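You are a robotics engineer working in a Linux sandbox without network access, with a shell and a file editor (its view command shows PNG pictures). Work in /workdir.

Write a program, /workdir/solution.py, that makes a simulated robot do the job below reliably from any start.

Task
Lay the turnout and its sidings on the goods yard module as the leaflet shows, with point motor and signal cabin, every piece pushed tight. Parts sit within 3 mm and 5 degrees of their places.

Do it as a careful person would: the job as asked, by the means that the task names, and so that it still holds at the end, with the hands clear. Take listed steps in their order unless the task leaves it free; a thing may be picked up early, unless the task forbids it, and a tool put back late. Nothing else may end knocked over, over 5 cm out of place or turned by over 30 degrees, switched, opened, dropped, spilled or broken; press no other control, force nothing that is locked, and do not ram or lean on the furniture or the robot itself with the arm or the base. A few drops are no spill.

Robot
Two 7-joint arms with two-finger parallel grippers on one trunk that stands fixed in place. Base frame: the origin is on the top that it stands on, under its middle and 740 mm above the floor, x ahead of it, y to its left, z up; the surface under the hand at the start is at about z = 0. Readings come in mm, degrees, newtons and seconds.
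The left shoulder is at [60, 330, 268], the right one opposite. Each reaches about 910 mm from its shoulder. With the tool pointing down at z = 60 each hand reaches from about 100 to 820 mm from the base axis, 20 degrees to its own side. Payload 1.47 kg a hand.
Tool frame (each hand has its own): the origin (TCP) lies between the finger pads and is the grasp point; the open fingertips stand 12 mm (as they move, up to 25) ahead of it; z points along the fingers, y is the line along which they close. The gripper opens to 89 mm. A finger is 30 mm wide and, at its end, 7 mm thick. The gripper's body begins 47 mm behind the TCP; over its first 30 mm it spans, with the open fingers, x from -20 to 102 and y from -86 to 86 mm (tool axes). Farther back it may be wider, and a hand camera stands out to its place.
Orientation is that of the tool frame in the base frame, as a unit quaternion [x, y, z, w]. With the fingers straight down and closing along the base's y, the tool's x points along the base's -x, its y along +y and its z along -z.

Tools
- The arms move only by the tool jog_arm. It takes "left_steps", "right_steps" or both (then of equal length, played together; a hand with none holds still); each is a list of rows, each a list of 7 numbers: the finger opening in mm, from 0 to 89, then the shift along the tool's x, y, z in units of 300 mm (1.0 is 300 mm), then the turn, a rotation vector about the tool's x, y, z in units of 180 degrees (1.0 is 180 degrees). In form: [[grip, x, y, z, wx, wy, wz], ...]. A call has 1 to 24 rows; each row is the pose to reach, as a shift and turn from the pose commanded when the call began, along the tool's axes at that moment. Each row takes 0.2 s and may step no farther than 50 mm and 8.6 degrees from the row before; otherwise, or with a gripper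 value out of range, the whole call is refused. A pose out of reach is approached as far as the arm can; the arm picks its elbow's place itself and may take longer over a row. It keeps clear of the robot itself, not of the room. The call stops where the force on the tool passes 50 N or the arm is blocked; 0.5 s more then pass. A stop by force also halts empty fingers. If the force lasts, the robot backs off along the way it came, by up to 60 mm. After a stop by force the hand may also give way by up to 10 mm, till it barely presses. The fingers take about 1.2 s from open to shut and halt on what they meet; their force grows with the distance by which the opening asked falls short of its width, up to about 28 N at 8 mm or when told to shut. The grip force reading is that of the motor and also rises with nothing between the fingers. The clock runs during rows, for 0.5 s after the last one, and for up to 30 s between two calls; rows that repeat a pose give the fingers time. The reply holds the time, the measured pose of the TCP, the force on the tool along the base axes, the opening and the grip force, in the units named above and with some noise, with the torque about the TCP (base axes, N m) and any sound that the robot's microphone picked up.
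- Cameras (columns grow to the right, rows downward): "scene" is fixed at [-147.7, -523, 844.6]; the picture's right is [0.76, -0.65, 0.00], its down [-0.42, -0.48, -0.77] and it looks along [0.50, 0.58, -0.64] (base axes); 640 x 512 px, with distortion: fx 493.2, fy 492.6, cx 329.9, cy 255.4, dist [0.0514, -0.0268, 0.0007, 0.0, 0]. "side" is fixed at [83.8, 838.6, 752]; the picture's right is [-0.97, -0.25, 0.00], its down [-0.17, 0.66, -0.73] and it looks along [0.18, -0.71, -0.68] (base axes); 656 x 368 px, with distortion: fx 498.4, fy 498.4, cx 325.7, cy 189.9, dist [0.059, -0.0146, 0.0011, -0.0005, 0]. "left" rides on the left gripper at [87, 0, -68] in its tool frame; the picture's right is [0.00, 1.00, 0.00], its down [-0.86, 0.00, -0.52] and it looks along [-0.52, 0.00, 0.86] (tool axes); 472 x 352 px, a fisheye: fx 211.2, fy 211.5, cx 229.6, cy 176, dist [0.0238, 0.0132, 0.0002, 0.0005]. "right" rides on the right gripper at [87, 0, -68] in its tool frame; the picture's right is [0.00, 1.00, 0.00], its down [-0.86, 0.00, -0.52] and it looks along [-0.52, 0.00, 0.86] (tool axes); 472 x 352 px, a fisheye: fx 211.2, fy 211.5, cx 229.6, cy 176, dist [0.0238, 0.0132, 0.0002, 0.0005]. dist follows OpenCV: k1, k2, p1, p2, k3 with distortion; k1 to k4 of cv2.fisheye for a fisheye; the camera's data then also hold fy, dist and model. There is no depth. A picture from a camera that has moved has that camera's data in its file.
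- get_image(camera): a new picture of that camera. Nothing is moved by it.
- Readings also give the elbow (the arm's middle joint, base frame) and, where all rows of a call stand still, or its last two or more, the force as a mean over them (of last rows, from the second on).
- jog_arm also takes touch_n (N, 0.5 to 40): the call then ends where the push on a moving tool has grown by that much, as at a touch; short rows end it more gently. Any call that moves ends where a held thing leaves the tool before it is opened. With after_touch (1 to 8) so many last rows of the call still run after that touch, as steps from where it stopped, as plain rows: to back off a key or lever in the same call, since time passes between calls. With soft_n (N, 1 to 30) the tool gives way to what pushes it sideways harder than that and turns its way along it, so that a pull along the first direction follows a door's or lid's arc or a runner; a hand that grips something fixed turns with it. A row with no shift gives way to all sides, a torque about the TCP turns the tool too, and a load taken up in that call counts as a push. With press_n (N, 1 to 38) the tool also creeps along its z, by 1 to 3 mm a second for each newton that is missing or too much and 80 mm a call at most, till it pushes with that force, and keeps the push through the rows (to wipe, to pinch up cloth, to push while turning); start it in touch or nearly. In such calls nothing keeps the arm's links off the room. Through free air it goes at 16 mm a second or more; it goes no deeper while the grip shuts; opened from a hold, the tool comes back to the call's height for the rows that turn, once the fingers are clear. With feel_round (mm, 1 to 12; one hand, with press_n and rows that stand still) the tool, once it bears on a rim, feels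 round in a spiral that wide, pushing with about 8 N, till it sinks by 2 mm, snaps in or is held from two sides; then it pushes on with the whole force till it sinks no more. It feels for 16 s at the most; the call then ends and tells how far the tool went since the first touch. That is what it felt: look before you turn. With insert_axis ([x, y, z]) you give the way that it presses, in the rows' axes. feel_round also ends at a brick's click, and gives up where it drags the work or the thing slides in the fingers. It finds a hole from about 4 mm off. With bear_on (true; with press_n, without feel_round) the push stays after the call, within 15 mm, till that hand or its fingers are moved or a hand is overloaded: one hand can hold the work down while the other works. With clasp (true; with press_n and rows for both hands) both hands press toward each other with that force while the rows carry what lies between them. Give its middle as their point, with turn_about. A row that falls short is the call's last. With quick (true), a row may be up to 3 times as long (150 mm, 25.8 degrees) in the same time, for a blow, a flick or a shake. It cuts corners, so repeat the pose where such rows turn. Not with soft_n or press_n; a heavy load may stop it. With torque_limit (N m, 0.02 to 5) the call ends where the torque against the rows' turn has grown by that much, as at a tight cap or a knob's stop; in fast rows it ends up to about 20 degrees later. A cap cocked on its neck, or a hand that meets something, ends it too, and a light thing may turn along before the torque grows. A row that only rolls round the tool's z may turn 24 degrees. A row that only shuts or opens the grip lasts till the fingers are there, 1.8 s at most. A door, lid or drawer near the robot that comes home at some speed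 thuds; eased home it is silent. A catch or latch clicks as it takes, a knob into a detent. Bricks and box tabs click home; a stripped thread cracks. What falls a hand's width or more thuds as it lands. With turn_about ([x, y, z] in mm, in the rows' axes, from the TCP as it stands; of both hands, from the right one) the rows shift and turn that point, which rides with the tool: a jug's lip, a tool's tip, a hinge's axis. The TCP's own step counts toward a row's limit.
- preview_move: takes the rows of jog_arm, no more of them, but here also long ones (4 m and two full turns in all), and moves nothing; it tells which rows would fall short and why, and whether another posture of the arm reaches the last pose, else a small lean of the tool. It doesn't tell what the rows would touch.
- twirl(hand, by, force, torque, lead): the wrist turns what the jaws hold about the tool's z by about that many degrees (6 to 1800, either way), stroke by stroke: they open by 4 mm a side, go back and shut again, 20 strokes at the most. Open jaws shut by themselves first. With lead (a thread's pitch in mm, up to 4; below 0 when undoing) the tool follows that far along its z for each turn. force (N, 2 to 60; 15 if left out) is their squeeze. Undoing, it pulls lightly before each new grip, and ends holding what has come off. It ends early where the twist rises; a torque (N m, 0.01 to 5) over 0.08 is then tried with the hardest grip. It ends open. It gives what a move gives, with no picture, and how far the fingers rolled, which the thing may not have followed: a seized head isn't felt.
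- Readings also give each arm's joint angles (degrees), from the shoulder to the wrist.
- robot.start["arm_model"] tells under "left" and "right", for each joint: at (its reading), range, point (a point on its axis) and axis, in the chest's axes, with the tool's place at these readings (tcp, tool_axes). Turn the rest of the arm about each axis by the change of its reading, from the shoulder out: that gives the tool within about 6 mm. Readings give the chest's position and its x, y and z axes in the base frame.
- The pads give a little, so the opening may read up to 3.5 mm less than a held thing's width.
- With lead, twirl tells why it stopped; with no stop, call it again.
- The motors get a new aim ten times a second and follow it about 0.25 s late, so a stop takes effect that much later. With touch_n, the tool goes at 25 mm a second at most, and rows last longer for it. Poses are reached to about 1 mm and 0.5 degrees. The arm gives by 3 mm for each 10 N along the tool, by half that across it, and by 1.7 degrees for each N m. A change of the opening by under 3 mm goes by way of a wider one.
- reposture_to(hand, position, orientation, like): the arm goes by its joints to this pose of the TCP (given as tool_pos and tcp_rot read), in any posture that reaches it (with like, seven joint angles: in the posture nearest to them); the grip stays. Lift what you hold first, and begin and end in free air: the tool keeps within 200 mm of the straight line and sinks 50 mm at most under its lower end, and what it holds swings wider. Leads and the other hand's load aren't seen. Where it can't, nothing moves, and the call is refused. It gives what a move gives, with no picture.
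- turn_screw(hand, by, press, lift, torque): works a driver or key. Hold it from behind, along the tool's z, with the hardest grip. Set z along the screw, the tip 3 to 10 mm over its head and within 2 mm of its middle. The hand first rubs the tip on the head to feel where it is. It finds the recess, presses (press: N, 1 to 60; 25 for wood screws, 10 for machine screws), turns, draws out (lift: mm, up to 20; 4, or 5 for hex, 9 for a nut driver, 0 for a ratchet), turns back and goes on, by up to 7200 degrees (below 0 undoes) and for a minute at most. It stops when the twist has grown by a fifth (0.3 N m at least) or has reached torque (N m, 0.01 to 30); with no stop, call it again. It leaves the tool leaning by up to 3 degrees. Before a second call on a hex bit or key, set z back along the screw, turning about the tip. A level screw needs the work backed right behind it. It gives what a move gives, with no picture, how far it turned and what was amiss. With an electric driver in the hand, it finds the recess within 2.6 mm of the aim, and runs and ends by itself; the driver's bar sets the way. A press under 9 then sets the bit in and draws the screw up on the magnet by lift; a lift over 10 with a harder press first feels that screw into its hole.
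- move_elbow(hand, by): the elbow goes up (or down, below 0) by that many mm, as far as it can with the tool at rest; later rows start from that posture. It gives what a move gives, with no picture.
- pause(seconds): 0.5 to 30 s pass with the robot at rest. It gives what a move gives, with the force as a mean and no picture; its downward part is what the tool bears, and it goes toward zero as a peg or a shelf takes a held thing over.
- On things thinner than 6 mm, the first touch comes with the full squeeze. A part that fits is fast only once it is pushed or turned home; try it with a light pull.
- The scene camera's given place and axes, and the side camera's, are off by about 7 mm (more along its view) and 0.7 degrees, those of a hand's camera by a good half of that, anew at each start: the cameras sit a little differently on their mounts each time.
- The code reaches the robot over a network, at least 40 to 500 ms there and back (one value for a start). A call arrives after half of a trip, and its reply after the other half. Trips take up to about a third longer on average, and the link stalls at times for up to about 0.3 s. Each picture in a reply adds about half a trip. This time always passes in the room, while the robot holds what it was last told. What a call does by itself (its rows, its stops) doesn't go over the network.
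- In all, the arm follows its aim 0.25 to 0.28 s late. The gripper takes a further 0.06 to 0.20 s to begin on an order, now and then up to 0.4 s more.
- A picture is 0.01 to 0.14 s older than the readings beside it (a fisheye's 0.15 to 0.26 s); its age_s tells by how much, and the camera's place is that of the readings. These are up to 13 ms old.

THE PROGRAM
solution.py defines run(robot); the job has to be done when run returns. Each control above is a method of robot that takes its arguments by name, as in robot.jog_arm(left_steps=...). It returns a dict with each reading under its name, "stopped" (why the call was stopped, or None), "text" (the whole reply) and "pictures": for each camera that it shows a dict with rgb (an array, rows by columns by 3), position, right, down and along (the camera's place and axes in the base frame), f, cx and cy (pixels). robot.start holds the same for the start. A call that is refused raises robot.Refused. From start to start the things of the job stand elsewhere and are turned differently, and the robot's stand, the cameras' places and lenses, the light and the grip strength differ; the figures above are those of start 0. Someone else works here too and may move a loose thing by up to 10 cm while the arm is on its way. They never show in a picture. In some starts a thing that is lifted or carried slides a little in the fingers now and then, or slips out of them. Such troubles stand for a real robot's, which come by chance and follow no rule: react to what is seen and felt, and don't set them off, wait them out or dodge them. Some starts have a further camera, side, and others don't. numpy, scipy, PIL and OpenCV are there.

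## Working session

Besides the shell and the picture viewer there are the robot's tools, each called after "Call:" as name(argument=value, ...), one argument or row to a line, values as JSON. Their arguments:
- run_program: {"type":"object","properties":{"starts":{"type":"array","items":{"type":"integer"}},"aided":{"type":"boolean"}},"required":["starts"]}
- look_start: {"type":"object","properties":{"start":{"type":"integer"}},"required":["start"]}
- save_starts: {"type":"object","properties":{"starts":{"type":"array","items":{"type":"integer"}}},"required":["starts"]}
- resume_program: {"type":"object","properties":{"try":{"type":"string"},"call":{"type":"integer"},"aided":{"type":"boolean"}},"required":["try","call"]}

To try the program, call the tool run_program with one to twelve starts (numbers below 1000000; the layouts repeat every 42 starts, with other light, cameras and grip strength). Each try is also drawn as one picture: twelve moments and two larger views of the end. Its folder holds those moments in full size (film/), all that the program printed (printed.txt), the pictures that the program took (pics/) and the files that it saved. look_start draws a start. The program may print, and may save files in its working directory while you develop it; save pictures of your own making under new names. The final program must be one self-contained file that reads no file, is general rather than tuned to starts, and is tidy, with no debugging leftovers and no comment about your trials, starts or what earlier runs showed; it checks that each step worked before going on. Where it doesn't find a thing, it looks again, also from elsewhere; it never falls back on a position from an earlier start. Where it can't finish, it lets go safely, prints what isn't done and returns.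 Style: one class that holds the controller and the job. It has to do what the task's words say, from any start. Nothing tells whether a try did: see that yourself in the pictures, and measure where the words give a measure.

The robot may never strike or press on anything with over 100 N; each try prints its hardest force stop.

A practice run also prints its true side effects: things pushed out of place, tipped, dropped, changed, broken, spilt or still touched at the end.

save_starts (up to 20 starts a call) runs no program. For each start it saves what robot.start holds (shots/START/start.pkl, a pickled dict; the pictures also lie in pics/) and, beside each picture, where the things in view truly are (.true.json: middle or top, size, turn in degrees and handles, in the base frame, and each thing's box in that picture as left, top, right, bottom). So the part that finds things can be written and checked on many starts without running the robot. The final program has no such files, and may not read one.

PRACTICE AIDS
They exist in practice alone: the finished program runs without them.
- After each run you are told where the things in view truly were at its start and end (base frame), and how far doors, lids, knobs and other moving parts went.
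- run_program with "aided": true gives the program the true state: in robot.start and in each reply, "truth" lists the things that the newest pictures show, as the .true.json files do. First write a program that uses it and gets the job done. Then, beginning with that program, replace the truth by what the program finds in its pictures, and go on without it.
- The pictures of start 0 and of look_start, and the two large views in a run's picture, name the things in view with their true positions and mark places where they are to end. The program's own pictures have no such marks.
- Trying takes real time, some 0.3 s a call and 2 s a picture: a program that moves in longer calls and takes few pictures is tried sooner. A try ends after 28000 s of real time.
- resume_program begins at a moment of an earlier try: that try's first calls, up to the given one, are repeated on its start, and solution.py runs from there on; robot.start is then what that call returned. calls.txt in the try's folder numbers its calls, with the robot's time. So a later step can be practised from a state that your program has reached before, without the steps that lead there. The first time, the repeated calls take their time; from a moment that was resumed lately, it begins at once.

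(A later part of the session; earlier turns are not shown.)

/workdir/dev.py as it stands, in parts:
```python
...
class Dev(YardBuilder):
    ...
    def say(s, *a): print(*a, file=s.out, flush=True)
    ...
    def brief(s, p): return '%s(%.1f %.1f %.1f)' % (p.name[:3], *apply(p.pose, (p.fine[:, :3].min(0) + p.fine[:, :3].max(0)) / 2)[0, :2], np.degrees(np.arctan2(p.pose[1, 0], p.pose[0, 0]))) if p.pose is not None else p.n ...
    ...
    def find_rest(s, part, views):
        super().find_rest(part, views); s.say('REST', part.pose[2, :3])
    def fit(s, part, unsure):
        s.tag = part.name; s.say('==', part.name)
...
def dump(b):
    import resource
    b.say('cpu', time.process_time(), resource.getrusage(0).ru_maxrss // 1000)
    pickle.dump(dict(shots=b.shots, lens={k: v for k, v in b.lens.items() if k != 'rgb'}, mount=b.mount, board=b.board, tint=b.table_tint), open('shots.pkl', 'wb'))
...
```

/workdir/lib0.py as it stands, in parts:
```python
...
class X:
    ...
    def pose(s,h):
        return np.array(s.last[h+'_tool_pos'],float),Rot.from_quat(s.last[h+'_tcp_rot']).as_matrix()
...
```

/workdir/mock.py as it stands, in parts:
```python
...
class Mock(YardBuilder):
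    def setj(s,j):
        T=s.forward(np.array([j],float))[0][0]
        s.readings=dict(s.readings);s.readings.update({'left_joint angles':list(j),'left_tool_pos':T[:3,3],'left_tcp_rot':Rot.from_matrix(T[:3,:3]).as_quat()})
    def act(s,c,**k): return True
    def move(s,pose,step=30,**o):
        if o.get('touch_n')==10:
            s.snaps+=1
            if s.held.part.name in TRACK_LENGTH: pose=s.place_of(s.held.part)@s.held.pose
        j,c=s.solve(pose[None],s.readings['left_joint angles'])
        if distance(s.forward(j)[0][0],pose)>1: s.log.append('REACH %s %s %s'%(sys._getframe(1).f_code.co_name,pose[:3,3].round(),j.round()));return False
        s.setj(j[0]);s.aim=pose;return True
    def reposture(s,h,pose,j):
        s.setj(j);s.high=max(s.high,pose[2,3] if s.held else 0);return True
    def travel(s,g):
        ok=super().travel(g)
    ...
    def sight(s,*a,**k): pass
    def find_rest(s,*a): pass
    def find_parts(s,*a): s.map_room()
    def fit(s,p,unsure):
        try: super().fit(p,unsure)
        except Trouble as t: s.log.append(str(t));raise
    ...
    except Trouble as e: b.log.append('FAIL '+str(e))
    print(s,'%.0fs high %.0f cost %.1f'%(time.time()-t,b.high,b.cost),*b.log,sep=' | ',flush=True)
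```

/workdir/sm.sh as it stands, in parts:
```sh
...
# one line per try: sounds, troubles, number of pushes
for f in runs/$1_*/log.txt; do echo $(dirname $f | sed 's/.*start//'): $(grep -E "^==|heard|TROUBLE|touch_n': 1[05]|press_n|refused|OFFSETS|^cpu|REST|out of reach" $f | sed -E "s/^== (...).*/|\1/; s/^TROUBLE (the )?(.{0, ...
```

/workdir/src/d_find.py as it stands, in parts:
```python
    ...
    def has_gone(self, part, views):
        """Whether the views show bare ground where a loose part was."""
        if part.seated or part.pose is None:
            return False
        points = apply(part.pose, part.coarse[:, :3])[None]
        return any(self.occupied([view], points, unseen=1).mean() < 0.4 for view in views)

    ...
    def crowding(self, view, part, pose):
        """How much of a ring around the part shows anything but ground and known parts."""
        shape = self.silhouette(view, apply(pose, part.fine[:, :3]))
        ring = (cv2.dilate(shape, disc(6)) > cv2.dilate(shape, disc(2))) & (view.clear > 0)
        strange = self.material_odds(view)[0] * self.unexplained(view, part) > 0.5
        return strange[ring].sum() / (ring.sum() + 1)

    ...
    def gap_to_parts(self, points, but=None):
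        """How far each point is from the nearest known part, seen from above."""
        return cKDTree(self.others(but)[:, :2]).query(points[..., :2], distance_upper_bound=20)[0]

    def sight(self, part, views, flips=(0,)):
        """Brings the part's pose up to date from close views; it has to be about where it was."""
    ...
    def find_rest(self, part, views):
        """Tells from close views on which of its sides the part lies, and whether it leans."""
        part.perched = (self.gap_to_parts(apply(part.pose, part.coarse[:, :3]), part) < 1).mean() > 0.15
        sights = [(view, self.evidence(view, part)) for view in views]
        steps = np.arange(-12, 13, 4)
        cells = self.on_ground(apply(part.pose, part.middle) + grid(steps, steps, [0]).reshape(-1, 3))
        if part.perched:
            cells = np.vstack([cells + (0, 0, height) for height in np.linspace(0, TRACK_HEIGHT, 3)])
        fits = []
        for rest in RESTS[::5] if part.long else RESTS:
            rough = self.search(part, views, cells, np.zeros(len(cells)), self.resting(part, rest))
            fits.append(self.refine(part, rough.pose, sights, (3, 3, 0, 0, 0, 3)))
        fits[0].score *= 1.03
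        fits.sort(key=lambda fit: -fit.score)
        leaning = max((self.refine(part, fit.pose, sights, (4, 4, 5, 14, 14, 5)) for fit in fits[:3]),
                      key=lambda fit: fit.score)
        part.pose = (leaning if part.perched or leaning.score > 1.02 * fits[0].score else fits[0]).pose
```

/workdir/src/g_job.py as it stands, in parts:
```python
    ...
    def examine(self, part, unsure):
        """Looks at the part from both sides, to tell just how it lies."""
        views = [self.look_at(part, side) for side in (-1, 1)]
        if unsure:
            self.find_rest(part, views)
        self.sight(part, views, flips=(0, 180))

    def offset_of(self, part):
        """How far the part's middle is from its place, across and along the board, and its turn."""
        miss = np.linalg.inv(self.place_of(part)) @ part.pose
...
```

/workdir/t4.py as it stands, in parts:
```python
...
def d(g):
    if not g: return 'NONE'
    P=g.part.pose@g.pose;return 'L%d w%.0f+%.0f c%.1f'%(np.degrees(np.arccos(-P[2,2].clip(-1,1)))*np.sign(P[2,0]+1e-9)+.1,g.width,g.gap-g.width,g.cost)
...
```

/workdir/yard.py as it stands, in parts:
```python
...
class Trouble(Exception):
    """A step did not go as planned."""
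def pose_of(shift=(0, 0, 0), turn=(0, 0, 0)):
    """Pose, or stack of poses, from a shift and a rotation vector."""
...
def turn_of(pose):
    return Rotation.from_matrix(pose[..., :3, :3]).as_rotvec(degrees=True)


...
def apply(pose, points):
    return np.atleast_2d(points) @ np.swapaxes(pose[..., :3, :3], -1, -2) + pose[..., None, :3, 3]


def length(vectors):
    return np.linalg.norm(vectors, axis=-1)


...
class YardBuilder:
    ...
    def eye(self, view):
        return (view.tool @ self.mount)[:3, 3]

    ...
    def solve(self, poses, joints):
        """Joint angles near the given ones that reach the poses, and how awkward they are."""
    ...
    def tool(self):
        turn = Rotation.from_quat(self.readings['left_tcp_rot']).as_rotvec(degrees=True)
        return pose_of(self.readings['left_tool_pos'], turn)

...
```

```bash
cd /workdir; python - <<'E'
def sub(f,a,b):
    t=open(f).read(); assert t.count(a)==1,(f,a,t.count(a)); open(f,'w').write(t.replace(a,b))
sub('src/d_find.py',"leaning.score > 1.02 * fits[0].score","leaning.score > 1.1 * fits[0].score")
sub('src/g_job.py','''        self.sight(part, views, flips=(0, 180))
''','''        self.sight(part, views, flips=(0, 180))
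        if np.mean([self.crowding(view, part, part.pose) for view in views]) > 0.45:
            raise Trouble(f'something else was taken for the {part.name}')
''')
t=open('dev.py').read()
t=t.replace("""s.say('REST', part.pose[2, :3])
""","""s.say('REST', part.pose[2, :3].round(2).tolist(), apply(part.pose, part.middle)[0], part.perched)
    def drag(s, part):
        s.say('DRAG', s.brief(part)); super().drag(part); s.say(' dragged to', s.brief(part))
    def glide(s, goal):
        ok = super().glide(goal)
        if not ok: s.say('GLIDEFAIL')
        return ok
""")
open('dev.py','w').write(t)
t=open('mock.py').read()
t=t.replace("    def act(s,c,**k): return True\n","""    def act(s,c,**k):
        if c=='jog_arm' and 'press_n' not in k:
            last=np.eye(4)
            for r in k['left_steps']:
                D=pose_of(np.array(r[1:4])*300,np.array(r[4:])*180);d=np.linalg.inv(last)@D;last=D
                if length(d[:3,3])>50 or length(turn_of(d))>8.6: s.log.append('STEP %.0f %.1f'%(length(d[:3,3]),length(turn_of(d))))
                j,_=s.solve((s.aim@D)[None],s.readings['left_joint angles']);s.setj(j[0]);s.rows+=1
                if not np.isfinite(_[0]): s.log.append('lim%s'%j.round());return False
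        return True
    rows=0
""").replace("    def find_rest(s,*a): pass\n","    def find_rest(s,*a): pass\n    def crowding(s,*a): return 0\n    def has_gone(s,*a): return False\n").replace("'%.0fs high %.0f cost %.1f'%(time.time()-t,b.high,b.cost)","'%.0fs rows %.0f cost %.1f'%(time.time()-t,b.rows,b.cost)")
open('mock.py','w').write(t)
t=open('sm.sh').read().replace('REST|out of reach','REST|out of reach|^DRAG|GLIDEFAIL|^DROP').replace('s/^== (...).*/|\\1/;','s/^== (...).*/|\\1/; s/^DRAG.*/DRAG/; s/^DROP.*/DROP/; s/^REST \\[-?0.0, -?0.0, 1.0\\].*False/r/; s/^REST (\\[[^]]*\\]).* ([A-Z])[a-z]*$/R\\1\\2/;')
open('sm.sh','w').write(t)
E
cat > x3.py <<'E'
class Dropper(Dev):
    dropped = set()
    def act(s, control, **k):
        rows = k.get('left_steps', [])
        if s.held and s.held.part.name not in s.dropped and __import__('sys')._getframe(1).f_code.co_name == 'glide':
            part = s.held.part; rnd = np.random.default_rng(int(abs(s.aim[1, 3]) * 1000)); R = np.array(rows)
            M = apply(s.aim @ pose_of(R[:, 1:4] * 300, R[:, 4:] * 180) @ np.linalg.inv(s.held.pose), part.middle)[:, 0]
            edge = M[:, 0] - (s.board[0, 3] - 62)
            bad = np.flatnonzero(((edge > -30) & (edge < 5)) | (s.gap_to_parts(M, part) < 12))
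            if len(bad):
                s.dropped.add(part.name); i = rnd.choice(bad); s.held = None; s.opening = min(s.opening + 17, 89)
                rows = rows[:i + 1] + [[s.opening, *rows[i][1:]]] * 4
                super().act(control, left_steps=rows[-24:] if len(rows) <= 24 else rows[:24]); s.aim = s.tool()
                s.say('DROP', part.name, M[i])
                raise Trouble(f'dropped the {part.name}')
        return super().act(control, **k)
def run(robot):
    b = Dropper(robot)
    try: b.run()
    finally: dump(b)
E
export OMP_NUM_THREADS=1; (timeout 560 python mock.py 23 22 11 0 2 3 > /tmp/m1 2>&1 & timeout 560 python mock.py 25 26 14 19 18 4 > /tmp/m2 2>&1; wait); cat /tmp/m1 /tmp/m2;  python build.py dev.py x3.py
```

```text
23 | 124s rows 310 cost 8.4 | aside fee 5.0 | aside poi 2.8 | lim[[ -27.   11.   27.  136.   -8.   35. -174.]] | noway bring_over from [493. 328.  63.] to [493. 328.  60.] | found no way to carry the point motor | aside poi 2.2 | lim[[  16.   17.  -15.  121.    4.   58. -176.]] | noway bring_over from [489. 320.  74.] to [495. 328.  68.] | found no way to carry the point motor | aside poi 2.2
22 | 67s rows 196 cost 7.8 | aside poi 6.1
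11 | 79s rows 211 cost 6.6 | aside poi 2.8 | lim[[  39.   10.  -38.  137.    8.   36. -179.]]
0 | 83s rows 193 cost 7.4 | lim[[   8.    9.   -7.  136.    2.   35. -177.]] | noway bring_over from [491. 322.  65.] to [493. 328.  60.] | found no way to carry the point motor | lim[[ 51.  -3. -15. 163. -15.   7. 173.]]
2 | 42s rows 151 cost 7.6
3 | 34s rows 182 cost 5.2
25 | 65s rows 210 cost 5.2 | aside poi 2.8
26 | 56s rows 187 cost 5.2
14 | 73s rows 166 cost 5.2 | noway look_at from [485. 278.  96.] to [297. 321.  97.] | noway look_at from [485. 278.  96.] to [256. 377.  87.] | noway look_at from [485. 278.  96.] to [229. 357.  94.] | noway look_at from [485. 278.  96.] to [272. 335.  72.] | noway look_at from [485. 278.  96.] to [277. 355.  87.]
19 | 63s rows 209 cost 5.7
18 | 92s rows 194 cost 5.2 | aside fee 4.2 | lim[[  14.    8.  -12.  137.    2.   36. -177.]] | noway bring_over from [487. 321.  66.] to [493. 328.  60.] | found no way to carry the point motor
4 | 43s rows 176 cost 5.2
```

```bash
cd /workdir; ls; wc -l src/*; cat src/a_head.py
```

```text
am1.py
ba.py
boardfit.py
build.py
cal6.py
calib.py
col.pkl
dev.py
exp1.py
exp10.py
exp2.py
exp3.py
exp4.py
exp5.py
exp6.py
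exp7.py
exp8.py
exp9.py
fitcol.py
fix.pkl
fix2.pkl
kin.py
l2.sh
lay.py
lg.sh
lib0.py
lib1.py
lib2.py
meas.py
mock.py
models.py
mont.py
off.py
pegs.py
pics
rp.py
runs
shots
show.py
sm.sh
solution.py
src
src_v1
start0
t1.py
t10.py
t11.py
t12.py
t13.py
t14.py
t15.py
t16.py
t2.py
t3.py
t4.py
t5.py
t6.py
t7.py
t8.py
t9.py
tail.py
train.py
v
vis.py
x1.py
x2.py
x3.py
yard.py
  134 src/a_head.py
   83 src/b_models.py
  174 src/c_camera.py
   26 src/class.txt
   30 src/colours.txt
  205 src/d_find.py
  239 src/e_arm.py
  167 src/f_hold.py
  215 src/g_job.py
 1273 total
"""Lays the goods yard module with the left arm: six track pieces, point motor, signal cabin.

Lengths are in mm, angles in degrees, poses are 4 x 4 matrices in the robot's base frame.
The board's frame has its origin under its middle, x towards its far edge and y towards its
fixed stub. Each part's own frame has these same axes once the part is in its place; a track
piece has its origin under the middle of the end that carries the pins.
"""
import itertools
from types import SimpleNamespace

import cv2
import numpy as np
from scipy.optimize import least_squares
from scipy.spatial import cKDTree
from scipy.spatial.transform import Rotation

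# The leaflet's steps in order, each with the part's place on the board.
PLACES = {
    'feeder': (16, 240.5),
    'turnout': (16, 176.5),
    'level crossing': (16, -61.5),
    'red buffer stop': (16, -117.5),
    'curve': (-11.1, -61.5),
    'concrete buffer stop': (-28, -201.5),
    'point motor': (49, 160.7),
    'signal cabin': (-32, 205.1),
}
LAST_CHECKS = ['red buffer stop', 'concrete buffer stop', 'point motor', 'signal cabin']
TRACK_LENGTH = {'stub': 44, 'feeder': 64, 'turnout': 238, 'level crossing': 56,
                'red buffer stop': 46, 'curve': 140, 'concrete buffer stop': 46}
TRACK_HEIGHT = 17
BRANCH_SLOPE = 1 / 6
PIN_LENGTH = 7
BOARD = np.array([62, 285, 12])  # half width, half length, thickness
SCREWS = [(x, y, 12.2) for x in (-52, 52) for y in (-275, 275)]
PEGS = [(x, y + side, 14.3) for x, y in (PLACES['point motor'], PLACES['signal cabin'])
        for side in (-11, 11)]
STUB = (16, 284.5, 12)
VOXEL = 0.5

#COLOURS
MATERIALS = list(COLOURS)
TELLTALES = ['brass', 'green', 'red', 'yellow', 'rod']  # small, so they count threefold
FLOOR = 3  # a colour fit below this tells nothing

# The height map covers this corner and so many cells of 1 mm.
MAP_CORNER, MAP_SIZE = np.array([[-200, -500], [950, 1500]])
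MARGINS = (1, 3, 6, 12)  # a pose's clearance is the number of these that it keeps sideways
CLUTTER_HEIGHT = 65  # taken for the things that are not of this job
POST_RADIUS = 64  # of the arms' feet and the trunk's pole
IDLE_ARM_RADIUS = 140
FINGERS_DOWN = np.diag([-1., 1., -1., 1.])
# Palm, camera and wrist as pairs of corners in the tool's frame.
HAND_BOXES = [((-37, -38, -150), (37, 38, -47)), ((30, -25, -100), (104, 25, -47)),
              ((-50, -50, -250), (50, 50, -150))]
CLEARANCE = 12  # under the hand and its load on their way
HOVER = 60
RUN_UP = 26
ATTEMPTS = 7
TIP_HEIGHTS = (2.5, 6.5, 9.5)  # of the fingertips over the ground, from a deep to a shallow grip
# How a part may lie: upright, on either side, on either end, upside down.
RESTS = [(0, 0, 0), (0, 90, 0), (0, -90, 0), (90, 0, 0), (-90, 0, 0), (0, 180, 0)]
LEANS = (0, 15, -15, 30, -30, 45, 60)
BOARD_STANDS = [(-270, -90), (-250, 170), (225, 170), (215, 100), (245, -90), (195, -40)]  # y, yaw


class Trouble(Exception):
    """A step did not go as planned."""


def pose_of(shift=(0, 0, 0), turn=(0, 0, 0)):
    """Pose, or stack of poses, from a shift and a rotation vector."""
    shift, turn = np.broadcast_arrays(np.asarray(shift, float), np.asarray(turn, float))
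    pose = np.zeros(shift.shape[:-1] + (4, 4))
    rotation = Rotation.from_rotvec(np.radians(turn).reshape(-1, 3)).as_matrix()
    pose[..., :3, :3] = rotation.reshape(shift.shape + (3,))
    pose[..., :3, 3], pose[..., 3, 3] = shift, 1
    return pose


def frame_of(axes, origin):
    return pose_of(origin, turn_of(np.transpose(axes)))


def turn_of(pose):
    return Rotation.from_matrix(pose[..., :3, :3]).as_rotvec(degrees=True)


def yawed(angle):
    return pose_of(turn=np.multiply.outer(angle, (0, 0, 1)))


def raised(pose, height):
    return pose_of(np.multiply.outer(height, (0, 0, 1))) @ pose


def upward(pose):
    """That one of the pose's axes, or their opposites, which points up the most."""
    return max([*pose[:3, :3].T, *-pose[:3, :3].T], key=lambda axis: axis[2])


def pointing(yaw, lean):
    """A tool turned about the vertical and leant so that its camera rises."""
    return yawed(yaw) @ pose_of(turn=np.multiply.outer(lean, (0, 1, 0))) @ FINGERS_DOWN


def apply(pose, points):
    return np.atleast_2d(points) @ np.swapaxes(pose[..., :3, :3], -1, -2) + pose[..., None, :3, 3]


def length(vectors):
    return np.linalg.norm(vectors, axis=-1)


def distance(first, second):
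    """How far two poses are apart, counting a degree as a millimetre."""
    change = np.linalg.inv(first) @ second
    return np.hypot(length(change[:3, 3]), length(turn_of(change)))


def grid(*axes):
    return np.stack(np.meshgrid(*axes, indexing='ij'), -1)


def fill(box, spacing):
    """Points all over a box that is given by two corners."""
    axes = [np.linspace(low, high, int(abs(high - low) / spacing) + 2) for low, high in zip(*box)]
    return grid(*axes).reshape(-1, 3)


def disc(radius):
    return cv2.getStructuringElement(cv2.MORPH_ELLIPSE, (2 * radius + 1,) * 2)
```

```bash
cd /workdir; cat src/e_arm.py
```

```text
    # ---------------------------------------------------------------- reach and clearance

    def forward(self, joints):
        """Tool poses for rows of joint angles, with each joint's point and axis."""
        turns = pose_of(turn=self.arm.axes * (joints - self.arm.at)[..., None])
        turns[..., :3, 3] = self.arm.points - apply(turns, self.arm.points[:, None])[..., 0, :]
        chain = np.stack(list(itertools.accumulate(np.swapaxes(turns, 0, 1), np.matmul)), 1)
        return (chain[:, -1] @ self.arm.tool, apply(chain, self.arm.points[:, None])[..., 0, :],
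                (chain[..., :3, :3] @ self.arm.axes[..., None])[..., 0])

    def solve(self, poses, joints):
        """Joint angles near the given ones that reach the poses, and how awkward they are."""
        low, high = self.arm.range.T
        joints = np.broadcast_to(joints, (len(poses), 7)).astype(float)
        tool, _, axes = self.forward(joints)
        roll = np.linalg.inv(tool) @ poses
        joints[:, 6] += np.sign(axes[0, 6] @ tool[0, :3, 2]) * np.degrees(
            np.arctan2(roll[:, 1, 0] - roll[:, 0, 1], roll[:, 0, 0] + roll[:, 1, 1]))
        for _ in range(14):
            tool, points, axes = self.forward(joints)
            miss = np.c_[(poses - tool)[:, :3, 3], 300 * np.radians(turn_of(poses @ np.linalg.inv(tool)))]
            slopes = np.concatenate([np.cross(axes, tool[:, None, :3, 3] - points), 300 * axes], 2)
            damped = np.swapaxes(slopes, 1, 2) @ slopes + 100 * np.eye(6)
            step = np.degrees(slopes @ np.linalg.solve(damped, miss[..., None]))[..., 0]
            joints += step / np.maximum(abs(step).max(1, keepdims=True) / 25, 1)
            joints[:, :6] = np.clip(joints, low, high)[:, :6]
        joints[:, 6] = (joints[:, 6] + 180) % 360 - 180
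        slack = np.minimum(joints - low, high - joints)
        awkward = ((joints[:, 2] / 70) ** 2 + (joints[:, 4] / 80) ** 2
                   + (np.maximum(1 - slack / (20, 20, 20, 10, 20, 20, 25), 0) ** 2).sum(1) * 4)
        return joints, np.where((length(miss) < 0.5) & (slack.min(1) > 3), awkward, np.inf)

    def postures(self, poses):
        """The least awkward joint angles for each pose, from several places of the elbow."""
        x, y, _ = (apply(poses, [0, 0, -250])[:, 0] - self.arm.points[0]).T
        bearing = self.arm.axes[0, 2] * np.degrees(np.arctan2(y, x))
        seeds = np.array([(-swing, -10 - abs(swing) / 2, swing, 140, 0, 50, 0)
                          for swing in (0, 25, -25, 50, -50)])
        seeds = seeds + np.multiply.outer(bearing, np.eye(7)[:1])
        joints, awkward = self.solve(poses.repeat(5, 0), seeds.reshape(-1, 7))
        best = awkward.reshape(-1, 5).argmin(1) + 5 * np.arange(len(poses))
        return joints[best], awkward[best]

    @staticmethod
    def cells_of(points):
        cells = np.clip(points[..., :2] - MAP_CORNER, 0, MAP_SIZE - 1).astype(int)
        return cells[..., 0], cells[..., 1]

    def map_room(self):
        """Heights of all but the parts; leaflet and bottles get all the room they may take."""
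        x, y = np.ix_(*map(np.arange, MAP_CORNER + 0.5, MAP_CORNER + MAP_SIZE))
        if self.board is None:
            room = np.full(MAP_SIZE, 120)
        else:
            across, along = (a * x + b * y + c for a, b, _, c in np.linalg.inv(self.board)[:2])
            room = BOARD[2] * ((abs(across) < BOARD[0]) & (abs(along) < BOARD[1]))
            room = np.maximum(room, 2 * (across - BOARD[0] - 5))
            room = np.maximum(room, 100 * (along > BOARD[1] + 60))
        if self.clutter is not None:
            clutter = np.zeros(MAP_SIZE, np.uint8)
            clutter[self.cells_of(self.clutter)] = CLUTTER_HEIGHT
            room = np.maximum(room, cv2.dilate(clutter, disc(4)))
        for post, radius in zip(self.posts, (POST_RADIUS, POST_RADIUS, IDLE_ARM_RADIUS)):
            room[np.hypot(x - post[0], y - post[1]) < radius] = 255
        self.room = np.uint8(np.minimum(room, 255))
        self.map_heights()

    def map_heights(self, without=None):
        """Adds the parts to the room's heights, and widens these by each of the margins."""
        heights = self.room.copy()
        for part in self.parts.values():
            if part.pose is not None and part is not without:
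                points = apply(part.pose, part.fine[:, :3])
                np.maximum.at(heights, self.cells_of(points), np.uint8(points[:, 2] + 0.5))
        self.heights = np.dstack([cv2.dilate(heights, disc(margin)) for margin in MARGINS])

    def outline(self, opening, load=None):
        """Points all over the hand, and over the part in a grip, in the tool's frame."""
        boxes = self.finger_boxes(opening) + HAND_BOXES
        points = [fill(box, step) for box, step in zip(boxes, [4] * 4 + [8] * 4 + [12, 12, 20])]
        if load:
            points.append(apply(np.linalg.inv(load.pose), load.part.medium[::3, :3]))
        return np.vstack(points)

    def clearance(self, poses, outline):
        """For each pose, the number of margins that the outline keeps.

        The robot keeps clear of its posts as if its fingers were wide open.
        """
        points = apply(poses, outline)
        above = np.minimum(points[..., 2:] - 1, 254) > self.heights[self.cells_of(points)]
        gaps = length(apply(poses, self.open_fingers)[..., None, :2] - self.posts[:, :2])
        return above.all(-2).sum(-1) * (gaps.min((-1, -2)) > POST_RADIUS + 4)

    def routes(self, start, joints, goal, outline):
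        """Safe and low ways to the goal: first the direct one, then wider round the posts.

        A way leads straight up and out, by the joints to the goal's side, then in and down.
        """
        floors = np.arange(25, 300, 15)
        ends = np.array([raised(pose, np.maximum(floors - apply(pose, outline)[:, 2].min(), 0))
                         for pose in (start, goal)])
        needed = max(self.clearance(ends[:, -1], outline).min(), 1)
        for out, lowest in ((0, 0), (60, 0), (120, 1), (60, 5)):
            outward = pose_of(np.linspace(0, (out, 0, 0), out // 10 + 1))
            firsts, first_costs = self.solve(outward[-1] @ ends[0], joints)
            lasts, last_costs = self.solve(outward[-1] @ ends[1], self.postures(goal[None])[0])
            for index in lowest + np.flatnonzero(np.isfinite(last_costs[lowest:])):
                up, over = ends[:, index]
                if np.isfinite(first_costs[index]) or distance(outward[-1] @ up, start) < 1:
                    swing = self.forward(np.linspace(firsts[index], lasts[index], 90))[0]
                    path = np.concatenate([outward @ up, swing, outward @ over])
                    if self.clearance(raised(path, -CLEARANCE), outline).min() >= needed:
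                        yield SimpleNamespace(leave=[up, outward[-1] @ up], joints=lasts[index],
                                              enter=[outward[-1] @ over, over, goal],
                                              floor=floors[index], path=path)
                        break

    # ---------------------------------------------------------------- moving the arm

    def tool(self):
        turn = Rotation.from_quat(self.readings['left_tcp_rot']).as_rotvec(degrees=True)
        return pose_of(self.readings['left_tool_pos'], turn)

    def listen(self, reply):
        """Counts the joints that were heard to snap shut or to pop open."""
        sounds = ' '.join(line for line in reply['text'].splitlines() if line.startswith('heard'))
        self.snaps += sounds.count('snap')
        self.pops += sounds.count('pop')
        return reply

    def act(self, control, **arguments):
        """Calls one of the robot's controls, and tells whether that call ran to its end."""
        try:
            self.readings = self.listen(getattr(self.robot, control)(**arguments))
        except self.robot.Refused:
            return False
        if self.held and self.readings['left_opening'] < self.held.opening - 3:
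            part, self.held, self.aim = self.held.part, None, self.tool()
            raise Trouble(f'the {part.name} slipped out of the fingers')
        return not self.readings['stopped'] and 'out of reach' not in self.readings['text']

    def arrive(self, pose):
        """Takes a pose as the commanded one if the tool is there, and tells whether it is."""
        there = distance(self.tool(), pose) <= 6
        self.aim = pose if there else self.tool()
        return there

    def move(self, pose, step=30, **options):
        """Goes to a pose in a straight line, and tells whether it got there."""
        change = np.linalg.inv(self.aim) @ pose
        shift, turn = change[:3, 3], turn_of(change)
        if length(shift) + length(turn) < 0.05:
            return True
        count = min(int(max(length(shift) / step, length(turn) / 4)) + 1, 24)
        rows = np.outer(np.arange(1, count + 1) / count, [*shift / 300, *turn / 180]).tolist()
        if self.act('jog_arm', left_steps=[[self.opening, *row] for row in rows], **options):
            return self.arrive(pose)
        share = (np.linalg.inv(self.aim) @ self.tool())[:3, 3] @ shift / (shift @ shift + 1e-9)
        self.arrive(self.aim @ pose_of(share * shift, share * turn))
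        return distance(self.tool(), pose) <= 2

    def set_fingers(self, opening):
        self.opening = float(np.clip(opening, 0, 89))
        self.act('jog_arm', left_steps=[[self.opening, 0, 0, 0, 0, 0, 0]])

    def reposture(self, hand, pose, joints):
        return self.act('reposture_to', hand=hand, position=pose[:3, 3].tolist(),
                        orientation=Rotation.from_matrix(pose[:3, :3]).as_quat().tolist(),
                        like=list(map(float, joints)))

    def travel(self, goal):
        """Goes up, over and down to a pose as low as is safe, and tells whether it got there."""
        outline = self.outline(self.readings['left_opening'], self.held)
        for route in self.routes(self.aim, self.readings['left_joint angles'], goal, outline):
            if not all(map(self.move, route.leave)):
                return False
            if self.reposture('left', route.enter[0], route.joints):
                return self.arrive(route.enter[0]) and all(map(self.move, route.enter))
            if not (self.arrive(route.leave[1]) and self.move(route.leave[0])):
                return False
        return False

    def glide(self, goal):
        """Carries the held part to a pose, just above what is under it so that it cannot fall far."""
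        outline = self.outline(self.readings['left_opening'], self.held)
        route = next(self.routes(self.aim, self.readings['left_joint angles'], goal, outline), None)
        if not route:
            return False
        points, steps = apply(route.path, outline), np.linalg.inv(route.path[:-1]) @ route.path[1:]
        under = self.heights[self.cells_of(points)][..., -1]
        lifts = (under * (under < 255) - points[..., 2]).max(1) + CLEARANCE
        lifts[-1] = max(lifts[-1], goal[2, 3] - route.path[-1, 2, 3])
        run = np.r_[0, np.cumsum(np.maximum(length(steps[:, :3, 3]), 3 * length(turn_of(steps))))]
        path = raised(route.path, (lifts - 0.7 * abs(run - run[:, None])).max(1))
        path = path[[*np.unique(run // 12, return_index=True)[1], -1]]
        if not self.move(path[0], step=15):
            return False
        for poses in np.array_split(path[1:], len(path) // 20 + 1):
            changes = np.linalg.inv(self.aim) @ poses
            rows = np.c_[changes[:, :3, 3] / 300, turn_of(changes) / 180].tolist()
            done = self.act('jog_arm', left_steps=[[self.opening, *row] for row in rows])
            if not self.arrive(poses[-1] if done else self.tool()) or not done:
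                return False
        return self.move(goal, step=15)

    def look(self):
        self.act('pause', seconds=0.5)
        picture = self.listen(self.robot.get_image(camera='left'))['pictures']['left']
        return self.make_view(picture['rgb'], self.tool(), self.readings['left_opening'])

    def look_from(self, stands):
        """Views from those places of the camera, each with its yaw, that the arm can get to."""
        poses = [pose_of(place) @ pointing(yaw, 10) @ pose_of(-self.mount[:3, 3]) for place, yaw in stands]
        return [self.look() for pose in poses if self.travel(pose)]

    def look_at(self, part, side):
        """A close view of the part, as nearly as may be from above one of its long sides."""
        points, middle = apply(part.pose, part.coarse[::4, :3]), apply(part.pose, part.middle)[0]
        slants = grid(*[np.linspace(-0.6, 0.6, 5)] * 2, [1]).reshape(-1, 3)
        eyes = middle + slants / length(slants)[:, None] * (215 if part.long else 175)
        tools = pointing(*grid(np.arange(0, 360, 30), (-20, 0, 20, 40)).reshape(-1, 2).T)
        poses = (pose_of(eyes)[:, None] @ tools @ pose_of(-self.mount[:3, 3])).reshape(-1, 4, 4)
        seen = apply(np.linalg.inv(poses @ self.mount), points)
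        seen = seen[..., :2] / length(seen)[..., None]
        hidden = ((abs(seen[..., 0]) > 0.7) | (seen[..., 1] > 0.15) | (seen[..., 1] < -0.66)).mean(1)
        wanted = (0.55 * side * part.pose[:3, 0] - slants)[:, :2]
        cramped = np.maximum(180 - poses[:, 0, 3], 0) / 50
        cost = 10 * hidden + 3 * length(wanted).repeat(len(tools)) + cramped
        best = np.argsort(cost)[:400]
        hand = np.vstack([self.outline(opening)[::5] for opening in (25, 55, 89)])
        best = best[self.clearance(raised(poses[best], -20), hand) == len(MARGINS)][:150]
        joints, awkward = self.postures(poses[best])
        cost = cost[best] + awkward + abs(joints - self.readings['left_joint angles']).max(1) / 150
        for index in np.argsort(cost)[:min(8, np.isfinite(cost).sum())]:
            if self.travel(poses[best[index]]):
                return self.look()
        raise Trouble(f'found no place from which to look at the {part.name}')
```

```bash
cd /workdir; cat src/f_hold.py
```

```text
    # ---------------------------------------------------------------- holding the parts

    def grip_at(self, part, tips, lean, shallow):
        """The grip with the fingertips at this pose in the part's frame, or None if it is poor."""
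        points = apply(np.linalg.inv(tips), part.medium[:, :3])
        x, y, z = points.T
        between = y[(abs(x) < 17) & (z < 1)]
        if len(between) == 0 or np.ptp(between) > 78 or ((z < -62) & (x > -45) & (x < 112)).any():
            return None
        on_pads = (abs(x) < 14) & (z < -1) & (z > -36)
        sides = [points[on_pads & (abs(y - edge) < 0.8)] for edge in (between.min(), between.max())]
        if min(map(len, sides)) < 2:
            return None
        centres = np.array([side.mean(0) for side in sides])
        contact = min(length(np.ptp(side, axis=0)) for side in sides)
        if contact < 11 or abs(centres[0, 0] - centres[1, 0]) > contact / 2:
            return None
        width = np.ptp(between)
        pose = tips @ pose_of((0, between.min() + width / 2, -self.fingertip(width)))
        return SimpleNamespace(part=part, pose=pose, width=width,
                               centre=apply(tips, centres.mean(0))[0],
                               weakness=30 / contact + abs(lean) / 40 + shallow ** 2 / 23)

    def grips_along(self, part, pose, stations, floors):
        """Grips at frames on the ground under the part, with each lean and height of the tips."""
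        grips = []
        for station, lean, floor in itertools.product(stations, LEANS, floors):
            tips = raised(station @ pointing(0, lean), floor + 15 * abs(np.sin(np.radians(lean))))
            grips.append(self.grip_at(part, np.linalg.inv(pose) @ tips, lean, floor - min(floors)))
        return [grip for grip in grips if grip]

    def carrying_grips(self, part):
        """Ways to hold the part as it lies; they are tilted with it if it leans on something."""
        tilt = np.cross(upward(part.pose), (0, 0, 1))
        level = pose_of(turn=np.degrees(tilt / np.sinc(np.arcsin(length(tilt)) / np.pi))) @ part.pose
        points, middle = apply(level, part.medium[:, :3]), apply(level, part.middle)[0]
        x, y, _ = min(level[:3, :3].T, key=lambda axis: abs(axis[2]))
        step, bends = (8, np.linspace(0, BRANCH_SLOPE, 3)) if part.long else (4, [0])
        stations = []
        for quarter, bend in itertools.product(range(4), bends):
            heading = yawed(np.degrees(np.arctan2(y, x) - bend) + 90 * quarter)
            run = (points - middle) @ heading[:3, 0]
            stations += [pose_of((*middle[:2], points[:, 2].min())) @ heading @ pose_of((along, 0, 0))
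                         for along in step * np.arange(run.min() // step, run.max() // step + 2)]
        floors = {max(height, np.ptp(points[:, 2]) - 28) for height in TIP_HEIGHTS}
        return self.grips_along(part, level, stations, floors)

    def pushing_grips(self, part):
        """Grips that lie square across a track piece."""
        stations = []
        for run in range(16, 48 if part.name == 'turnout' else TRACK_LENGTH[part.name] - 8, 8):
            before, middle, after = self.track_middle(part.name, run + np.array([-1, 0, 1]))
            heading = np.degrees(np.arctan((after - before) / 2)) if part.name == 'curve' else 0
            stations += [part.pose @ pose_of((middle, -run, 0), (0, 0, heading + turn))
                         for turn in (-90, 90)]
        return self.grips_along(part, part.pose, stations, TIP_HEIGHTS[:2])

    def choose_grip(self, grips, target, spot):
        """The best grip that suits its part here and at the target, near a spot on it; or None."""
        options = []
        for grip in grips:
            poses = np.array([grip.part.pose, target]) @ grip.pose
            room = self.clearance(poses, self.outline(grip.width + 5)).min()
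            if room:
                failed = sum(distance(pose, other) < 15 for pose in poses for other in self.failures)
                off = length((grip.centre - spot)[:2]) / (25 if grip.part.long else 6)
                options.append(SimpleNamespace(
                    **vars(grip), target=target, gap=grip.width + (5, 6, 9, 14)[room - 1],
                    poses=np.concatenate([poses, raised(poses, [HOVER, 22])]),
                    cost=grip.weakness + (3, 1, 0.2, 0)[room - 1] + off + 2 * failed))
        options = sorted(options, key=lambda grip: grip.cost)[:200]
        if not options:
            return None
        joints, awkward = self.postures(np.concatenate([grip.poses for grip in options]))
        for grip, rows, costs in zip(options, joints.reshape(-1, 4, 7), awkward.reshape(-1, 4)):
            grip.joints = rows[0]
            grip.cost += costs.sum() / 2 + abs(rows[0] - rows[1]).max() / 200
        best = SimpleNamespace(cost=np.inf)
        for grip in sorted(options, key=lambda grip: grip.cost):
            if grip.cost < best.cost and distance(grip.part.pose, target) > 2 * RUN_UP:
                outline = self.outline(grip.width, grip)
                route = next(self.routes(grip.poses[0], grip.joints, grip.poses[3], outline), None)
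                grip.cost += max(route.floor - 55, 0) / 30 if route else np.inf
            best = min(best, grip, key=lambda grip: grip.cost)
        return best if best.cost < np.inf else None

    def grasp(self, grip):
        """Takes hold of a part after a last look at it."""
        part = grip.part
        self.map_heights()
        self.failures.append(part.pose @ grip.pose)
        self.set_fingers(grip.gap)
        if not self.travel(pose_of(HOVER * upward(part.pose)) @ part.pose @ grip.pose):
            raise Trouble(f'found no way to the {part.name}')
        view, before, earlier = self.look(), part.pose, part.views
        self.sight(part, [view])
        if earlier and distance(before, part.pose) < 4:
            self.sight(part, earlier + [view])
        pose = part.pose @ grip.pose
        self.move(pose_of(40 * upward(part.pose)) @ pose)
        if not self.move(pose, step=3, touch_n=4):
            raise Trouble(f'the fingers did not get down to the {part.name}')
        self.set_fingers(grip.width - 10)
        if abs(self.readings['left_opening'] - grip.width + 1) > 4:
            raise Trouble(f'the fingers did not close on the {part.name} as expected')
        self.failures.pop()
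        miss = np.linalg.inv(pose) @ self.tool()
        grip.pose = grip.pose @ pose_of(miss[:3, 3] * (1, 0, 1), turn_of(miss) * (0, 1, 0))
        self.held, grip.opening = grip, self.readings['left_opening']
        self.map_heights(without=part)

    def release(self, target):
        """Opens the fingers and lifts them clear of the part, which then rests at the target."""
        grip, self.held = self.held, None
        miss = self.tool()[:3, 3] - (target @ grip.pose)[:3, 3]
        grip.part.pose = pose_of(miss * (1, 1, 0)) @ target
        grip.part.views, grip.part.perched = [], False
        self.set_fingers(grip.gap)
        self.move(raised(self.aim, HOVER))
        self.map_heights()

    def bring_over(self, target):
        """Carries the held part to a little above the target."""
        pose = target @ self.held.pose
        if not (self.glide(raised(pose, 22)) or self.travel(raised(pose, 22))):
            self.failures.append(pose)
            raise Trouble(f'found no way to carry the {self.held.part.name}')

    def set_down(self, target):
        self.bring_over(target)
        self.move(raised(target @ self.held.pose, -4), step=1.2, touch_n=3)
        self.release(target)

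    def drag(self, part):
        """Presses the shut fingertips on top of the part and draws it to where there is more room."""
        points, middle = apply(part.pose, part.medium[:, :3]), apply(part.pose, part.middle)[0]
        pulls = yawed(np.arange(0, 360, 30))[:, :3, 0] * 36
        room = self.clearance(raised(pose_of(np.linspace(pulls / 4, pulls, 4)), 4), points)
        pull = pulls[((room.sum(0) + 20 * room.all(0)) * 100 - pulls[:, 0]).argmax()]
        top = points[length(points[:, :2] - middle[:2]) < 15, 2].max() + self.fingertip(0)
        starts = pose_of((*middle[:2], top)) @ pointing(np.arange(0, 360, 15), 0)
        poses = np.array([starts, pose_of(pull) @ starts])
        cost = self.postures(poses.reshape(-1, 4, 4))[1].reshape(2, -1).sum(0)
        cost[self.clearance(poses, self.outline(0)).min(0) == 0] = np.inf
        self.map_heights()
        self.set_fingers(0)
        start = starts[cost.argmin()]
        if cost.min() == np.inf or not self.travel(raised(start, 20)):
            raise Trouble(f'found no grip on the {part.name}')
        self.move(raised(start, -10), step=1.5, touch_n=3)
        self.move(pose_of(pull) @ self.aim, step=2, press_n=6)
        self.aim = self.tool()
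        self.move(raised(self.aim, HOVER))
        part.pose = pose_of(pull) @ part.pose
        self.map_heights()

    def let_go(self):
        """Lowers whatever is in the fingers till it touches, opens them and draws the hand clear."""
        self.held = None
        self.act('pause', seconds=1)
        if self.readings['left_opening'] > self.opening + 3:
            lowest = apply(self.aim, self.outline(self.readings['left_opening']))[:, 2].min()
            self.move(raised(self.aim, -lowest), step=2, touch_n=3)
        self.set_fingers(self.readings['left_opening'] + 5)
        self.move(raised(self.aim, np.clip(130 - self.aim[2, 3], 0, 2 * HOVER)))
        self.move(pose_of((np.clip(230 - self.aim[0, 3], 0, 2 * HOVER), 0, 0)) @ self.aim)
```

```bash
cd /workdir; cat src/g_job.py
```

```text
    # ---------------------------------------------------------------- the job

    def place_of(self, part):
        return self.board @ pose_of((*PLACES[part.name], BOARD[2]))

    def survey(self, attempt):
        """Views of the whole work top, from somewhere else with each attempt."""
        self.set_fingers(89)
        x, z = ((290, 300), (250, 270), (330, 280))[attempt % 3]
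        return self.look_from([((x, y, z), -90) for y in np.linspace(720, -60, 7)])

    def find_module(self):
        """Finds the board, and gives the survey in which it was found."""
        for attempt in range(3):
            self.board = None
            self.map_room()
            views = self.survey(attempt)
            if len(views) < 4:
                continue
            self.find_table_tint(views)
            if not self.find_board(views):
                continue
            self.map_room()
            close = self.look_from([(apply(self.board, (0, y, 220))[0], yaw) for y, yaw in BOARD_STANDS])
            if self.calibrate(views + close):
                self.parts['stub'].pose = self.board @ pose_of(STUB)
                self.parts['stub'].seated = True
                return views
        raise Trouble('the board was not found')

    def free_spots(self, part):
        """Places on the table with room all round for the part and the hand, nearest first."""
        spots = grid(np.arange(-110, -260, -25), np.arange(-280, 281, 25), [0]).reshape(-1, 3)
        spots = apply(self.board, spots)
        spots = spots[length(spots[:, None] - self.posts).min(1) > 210]
        reach = length((part.coarse[:, :3] - part.middle)[:, :2]).max()
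        around = fill(((-45, -reach - 20, 5), (45, reach + 20, 5)), 8)
        spots = spots[self.clearance(pose_of(spots), around) > 1]
        return spots[np.argsort(length(spots - part.pose[:3, 3]))]

    def detour(self, part, grips):
        """The best grip for moving the part to a free spot, upright if that can be done."""
        spots = self.free_spots(part)
        for rest in RESTS[:3]:
            targets = [pose_of(spot, (0, 0, yaw)) @ self.resting(part, rest)
                       for spot in spots[:len(spots) // 2 + 1:len(spots) // 4 + 1]
                       for yaw in ((0, 180) if part.long else range(0, 360, 90))]
            options = [self.choose_grip(grips, target, part.middle) for target in targets]
            if any(options):
                return min(filter(None, options), key=lambda grip: grip.cost)
        return None

    def take(self, part, target):
        """Grasps the part so that it can go to the target, after moving it aside if need be."""
        for moves in range(4):
            self.map_heights(without=part)
            grips = self.carrying_grips(part)
            grip = self.choose_grip(grips, target, part.middle)
            aside = None
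            if not grip or grip.cost > 6 and not moves:
                aside = self.detour(part, grips)
            if grip and (not aside or grip.cost < aside.cost + 2):
                return self.grasp(grip)
            if aside:
                self.grasp(aside)
                self.set_down(aside.target)
            else:
                self.drag(part)
            self.examine(part, unsure=True)
        raise Trouble(f'found no grip on the {part.name}')

    def push_home(self, part):
        """Slides a track piece that lies short of its place onto the one before it."""
        place, snaps = self.place_of(part), self.snaps
        slope = BRANCH_SLOPE if part.name == 'curve' else 0
        forward = (place @ yawed(-np.degrees(np.arctan(slope))))[:3, :3]

        def shifted(across, along):
            return pose_of(forward @ (across, along, 0)) @ place @ self.held.pose

        def offset():
            return (self.tool() - shifted(0, 0))[:3, 3] @ forward

        self.map_heights(without=part)
        grip = self.choose_grip(self.pushing_grips(part), place, np.array([0, -24, 0]))
        if not grip:
            raise Trouble(f'found no grip for pushing the {part.name}')
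        self.grasp(grip)
        for across in (0, 1.5, -1.5, 3, -3):
            if self.snaps == snaps and offset()[1] < 3.5 - PIN_LENGTH:
                self.move(shifted(across, -PIN_LENGTH - 4), step=4, touch_n=10)
                self.move(shifted(across, 12), step=1, touch_n=10)
        if offset()[1] > 3.5 - PIN_LENGTH:
            if abs(offset()[0]) > 1:
                self.move(shifted(0, offset()[1] + 0.7), step=1)
            if self.snaps == snaps:
                self.move(shifted(0, offset()[1] + 10), step=0.5, touch_n=15)
        self.release(place)
        return self.snaps > snaps

    def lay_track(self, part):
        """Sets a track piece down short of its place, and pushes it home from there."""
        slope = BRANCH_SLOPE if part.name == 'curve' else 0
        run_up = self.place_of(part) @ pose_of((-slope * RUN_UP, -RUN_UP, 0))
        miss = np.linalg.inv(run_up) @ part.pose
        (across, along, _), turn = miss[:3, 3], length(turn_of(miss))
        if abs(across - slope * along) > 6 or not -20 < along < RUN_UP + 4 or turn > 8:
            self.take(part, run_up)
            self.set_down(run_up)
        return self.push_home(part)

    def peg_down(self, part):
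        """Presses the point motor or the signal cabin onto its pegs, or sets it down beside them."""
        place = self.place_of(part)
        self.take(part, place)
        self.bring_over(place)
        snaps, pose = self.snaps, place @ self.held.pose
        self.move(raised(pose, 9), step=4, touch_n=3)
        self.move(raised(pose, -7), step=1, touch_n=10)
        if self.snaps == snaps:
            self.act('jog_arm', left_steps=[[self.opening, 0, 0, 0, 0, 0, 0]] * 2, press_n=15,
                     feel_round=4, insert_axis=(-self.aim[2, :3]).tolist())
            self.aim = self.tool()
        if self.snaps == snaps:
            self.set_down(place @ pose_of((0, -55, 0)))
            return False
        self.release(place)
        return True

    def examine(self, part, unsure):
        """Looks at the part from both sides, to tell just how it lies."""
        views = [self.look_at(part, side) for side in (-1, 1)]
        if unsure:
            self.find_rest(part, views)
        self.sight(part, views, flips=(0, 180))
        if np.mean([self.crowding(view, part, part.pose) for view in views]) > 0.45:
            raise Trouble(f'something else was taken for the {part.name}')

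    def offset_of(self, part):
        """How far the part's middle is from its place, across and along the board, and its turn."""
        miss = np.linalg.inv(self.place_of(part)) @ part.pose
        return np.abs([*(apply(miss, part.middle)[0] - part.middle)[:2], length(turn_of(miss))])

    def fit(self, part, unsure):
        """Does one step of the leaflet, and checks it by ear and by eye."""
        self.examine(part, unsure or part.perched or part.pose[2, 2] < 0.9)
        if not unsure and any(self.has_gone(other, part.views) for other in self.parts.values()):
            raise Trouble('a part has been moved')
        part.snapped |= self.lay_track(part) if part.name in TRACK_LENGTH else self.peg_down(part)
        self.sight(part, [self.look()])
        if not part.snapped or (self.offset_of(part) > (3, 6, 4)).any():
            raise Trouble(f'the {part.name} did not snap into its place')
        part.pose, part.seated = self.place_of(part), True

    def persist(self, part):
        """Fits the part; after any trouble it lets go, looks anew and tries again."""
        for attempt in range(ATTEMPTS):
            try:
                if attempt:
                    self.let_go()
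                    self.find_parts(self.survey(attempt))
                if part.pose is None:
                    raise Trouble(f'the {part.name} was not found')
                return self.fit(part, unsure=attempt > 0)
            except Trouble as trouble:
                print(f'Looking again: {trouble}.')
        raise Trouble(f'the {part.name} could not be fitted')

    def close_joints(self):
        """Pushes the laid track home piece by piece, till each joint that popped is shut again."""
        for part in self.parts.values():
            if self.pops and part.snapped and part.name in TRACK_LENGTH:
                try:
                    self.sight(part, [self.look_at(part, -1)])
                    shut = self.push_home(part)
                    self.pops -= shut
                except Trouble as trouble:
                    print(f'Passing on: {trouble}.')
                    self.let_go()
                part.pose = self.place_of(part)

    def inspect(self, tolerance):
        """Looks at both ends of the track and at the pegged parts, and unseats what is off."""
        for part in map(self.parts.get, LAST_CHECKS):
            try:
                self.examine(part, unsure=False)
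                across = tolerance if part.name in TRACK_LENGTH else 3
                part.seated = (self.offset_of(part) < (across, 3, 5)).all()
            except Trouble:
                part.seated = False

    def build(self):
        """Takes the leaflet's steps in order, and goes over them till all is right."""
        parked = pose_of((190, -420, 440)) @ pointing(145, 0)
        self.reposture('right', parked, (-35, -45, 0, 130, 0, 85, 0))
        self.find_parts(self.find_module())
        for tolerance in (1.8, 2.4, 3):
            for part in self.parts.values():
                if not part.seated:
                    self.persist(part)
                    self.close_joints()
            self.inspect(tolerance)
            if all(part.seated for part in self.parts.values()):
                return

    def run(self):
        try:
            self.build()
        except Trouble as trouble:
            print(f'Giving up: {trouble}.')
        self.let_go()
        missing = [name for name in PLACES if not self.parts[name].seated]
        missing += ['a joint that popped open'] * self.pops
        print(f'Not done: {", ".join(missing)}.' if missing else 'The goods yard is laid.')
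```

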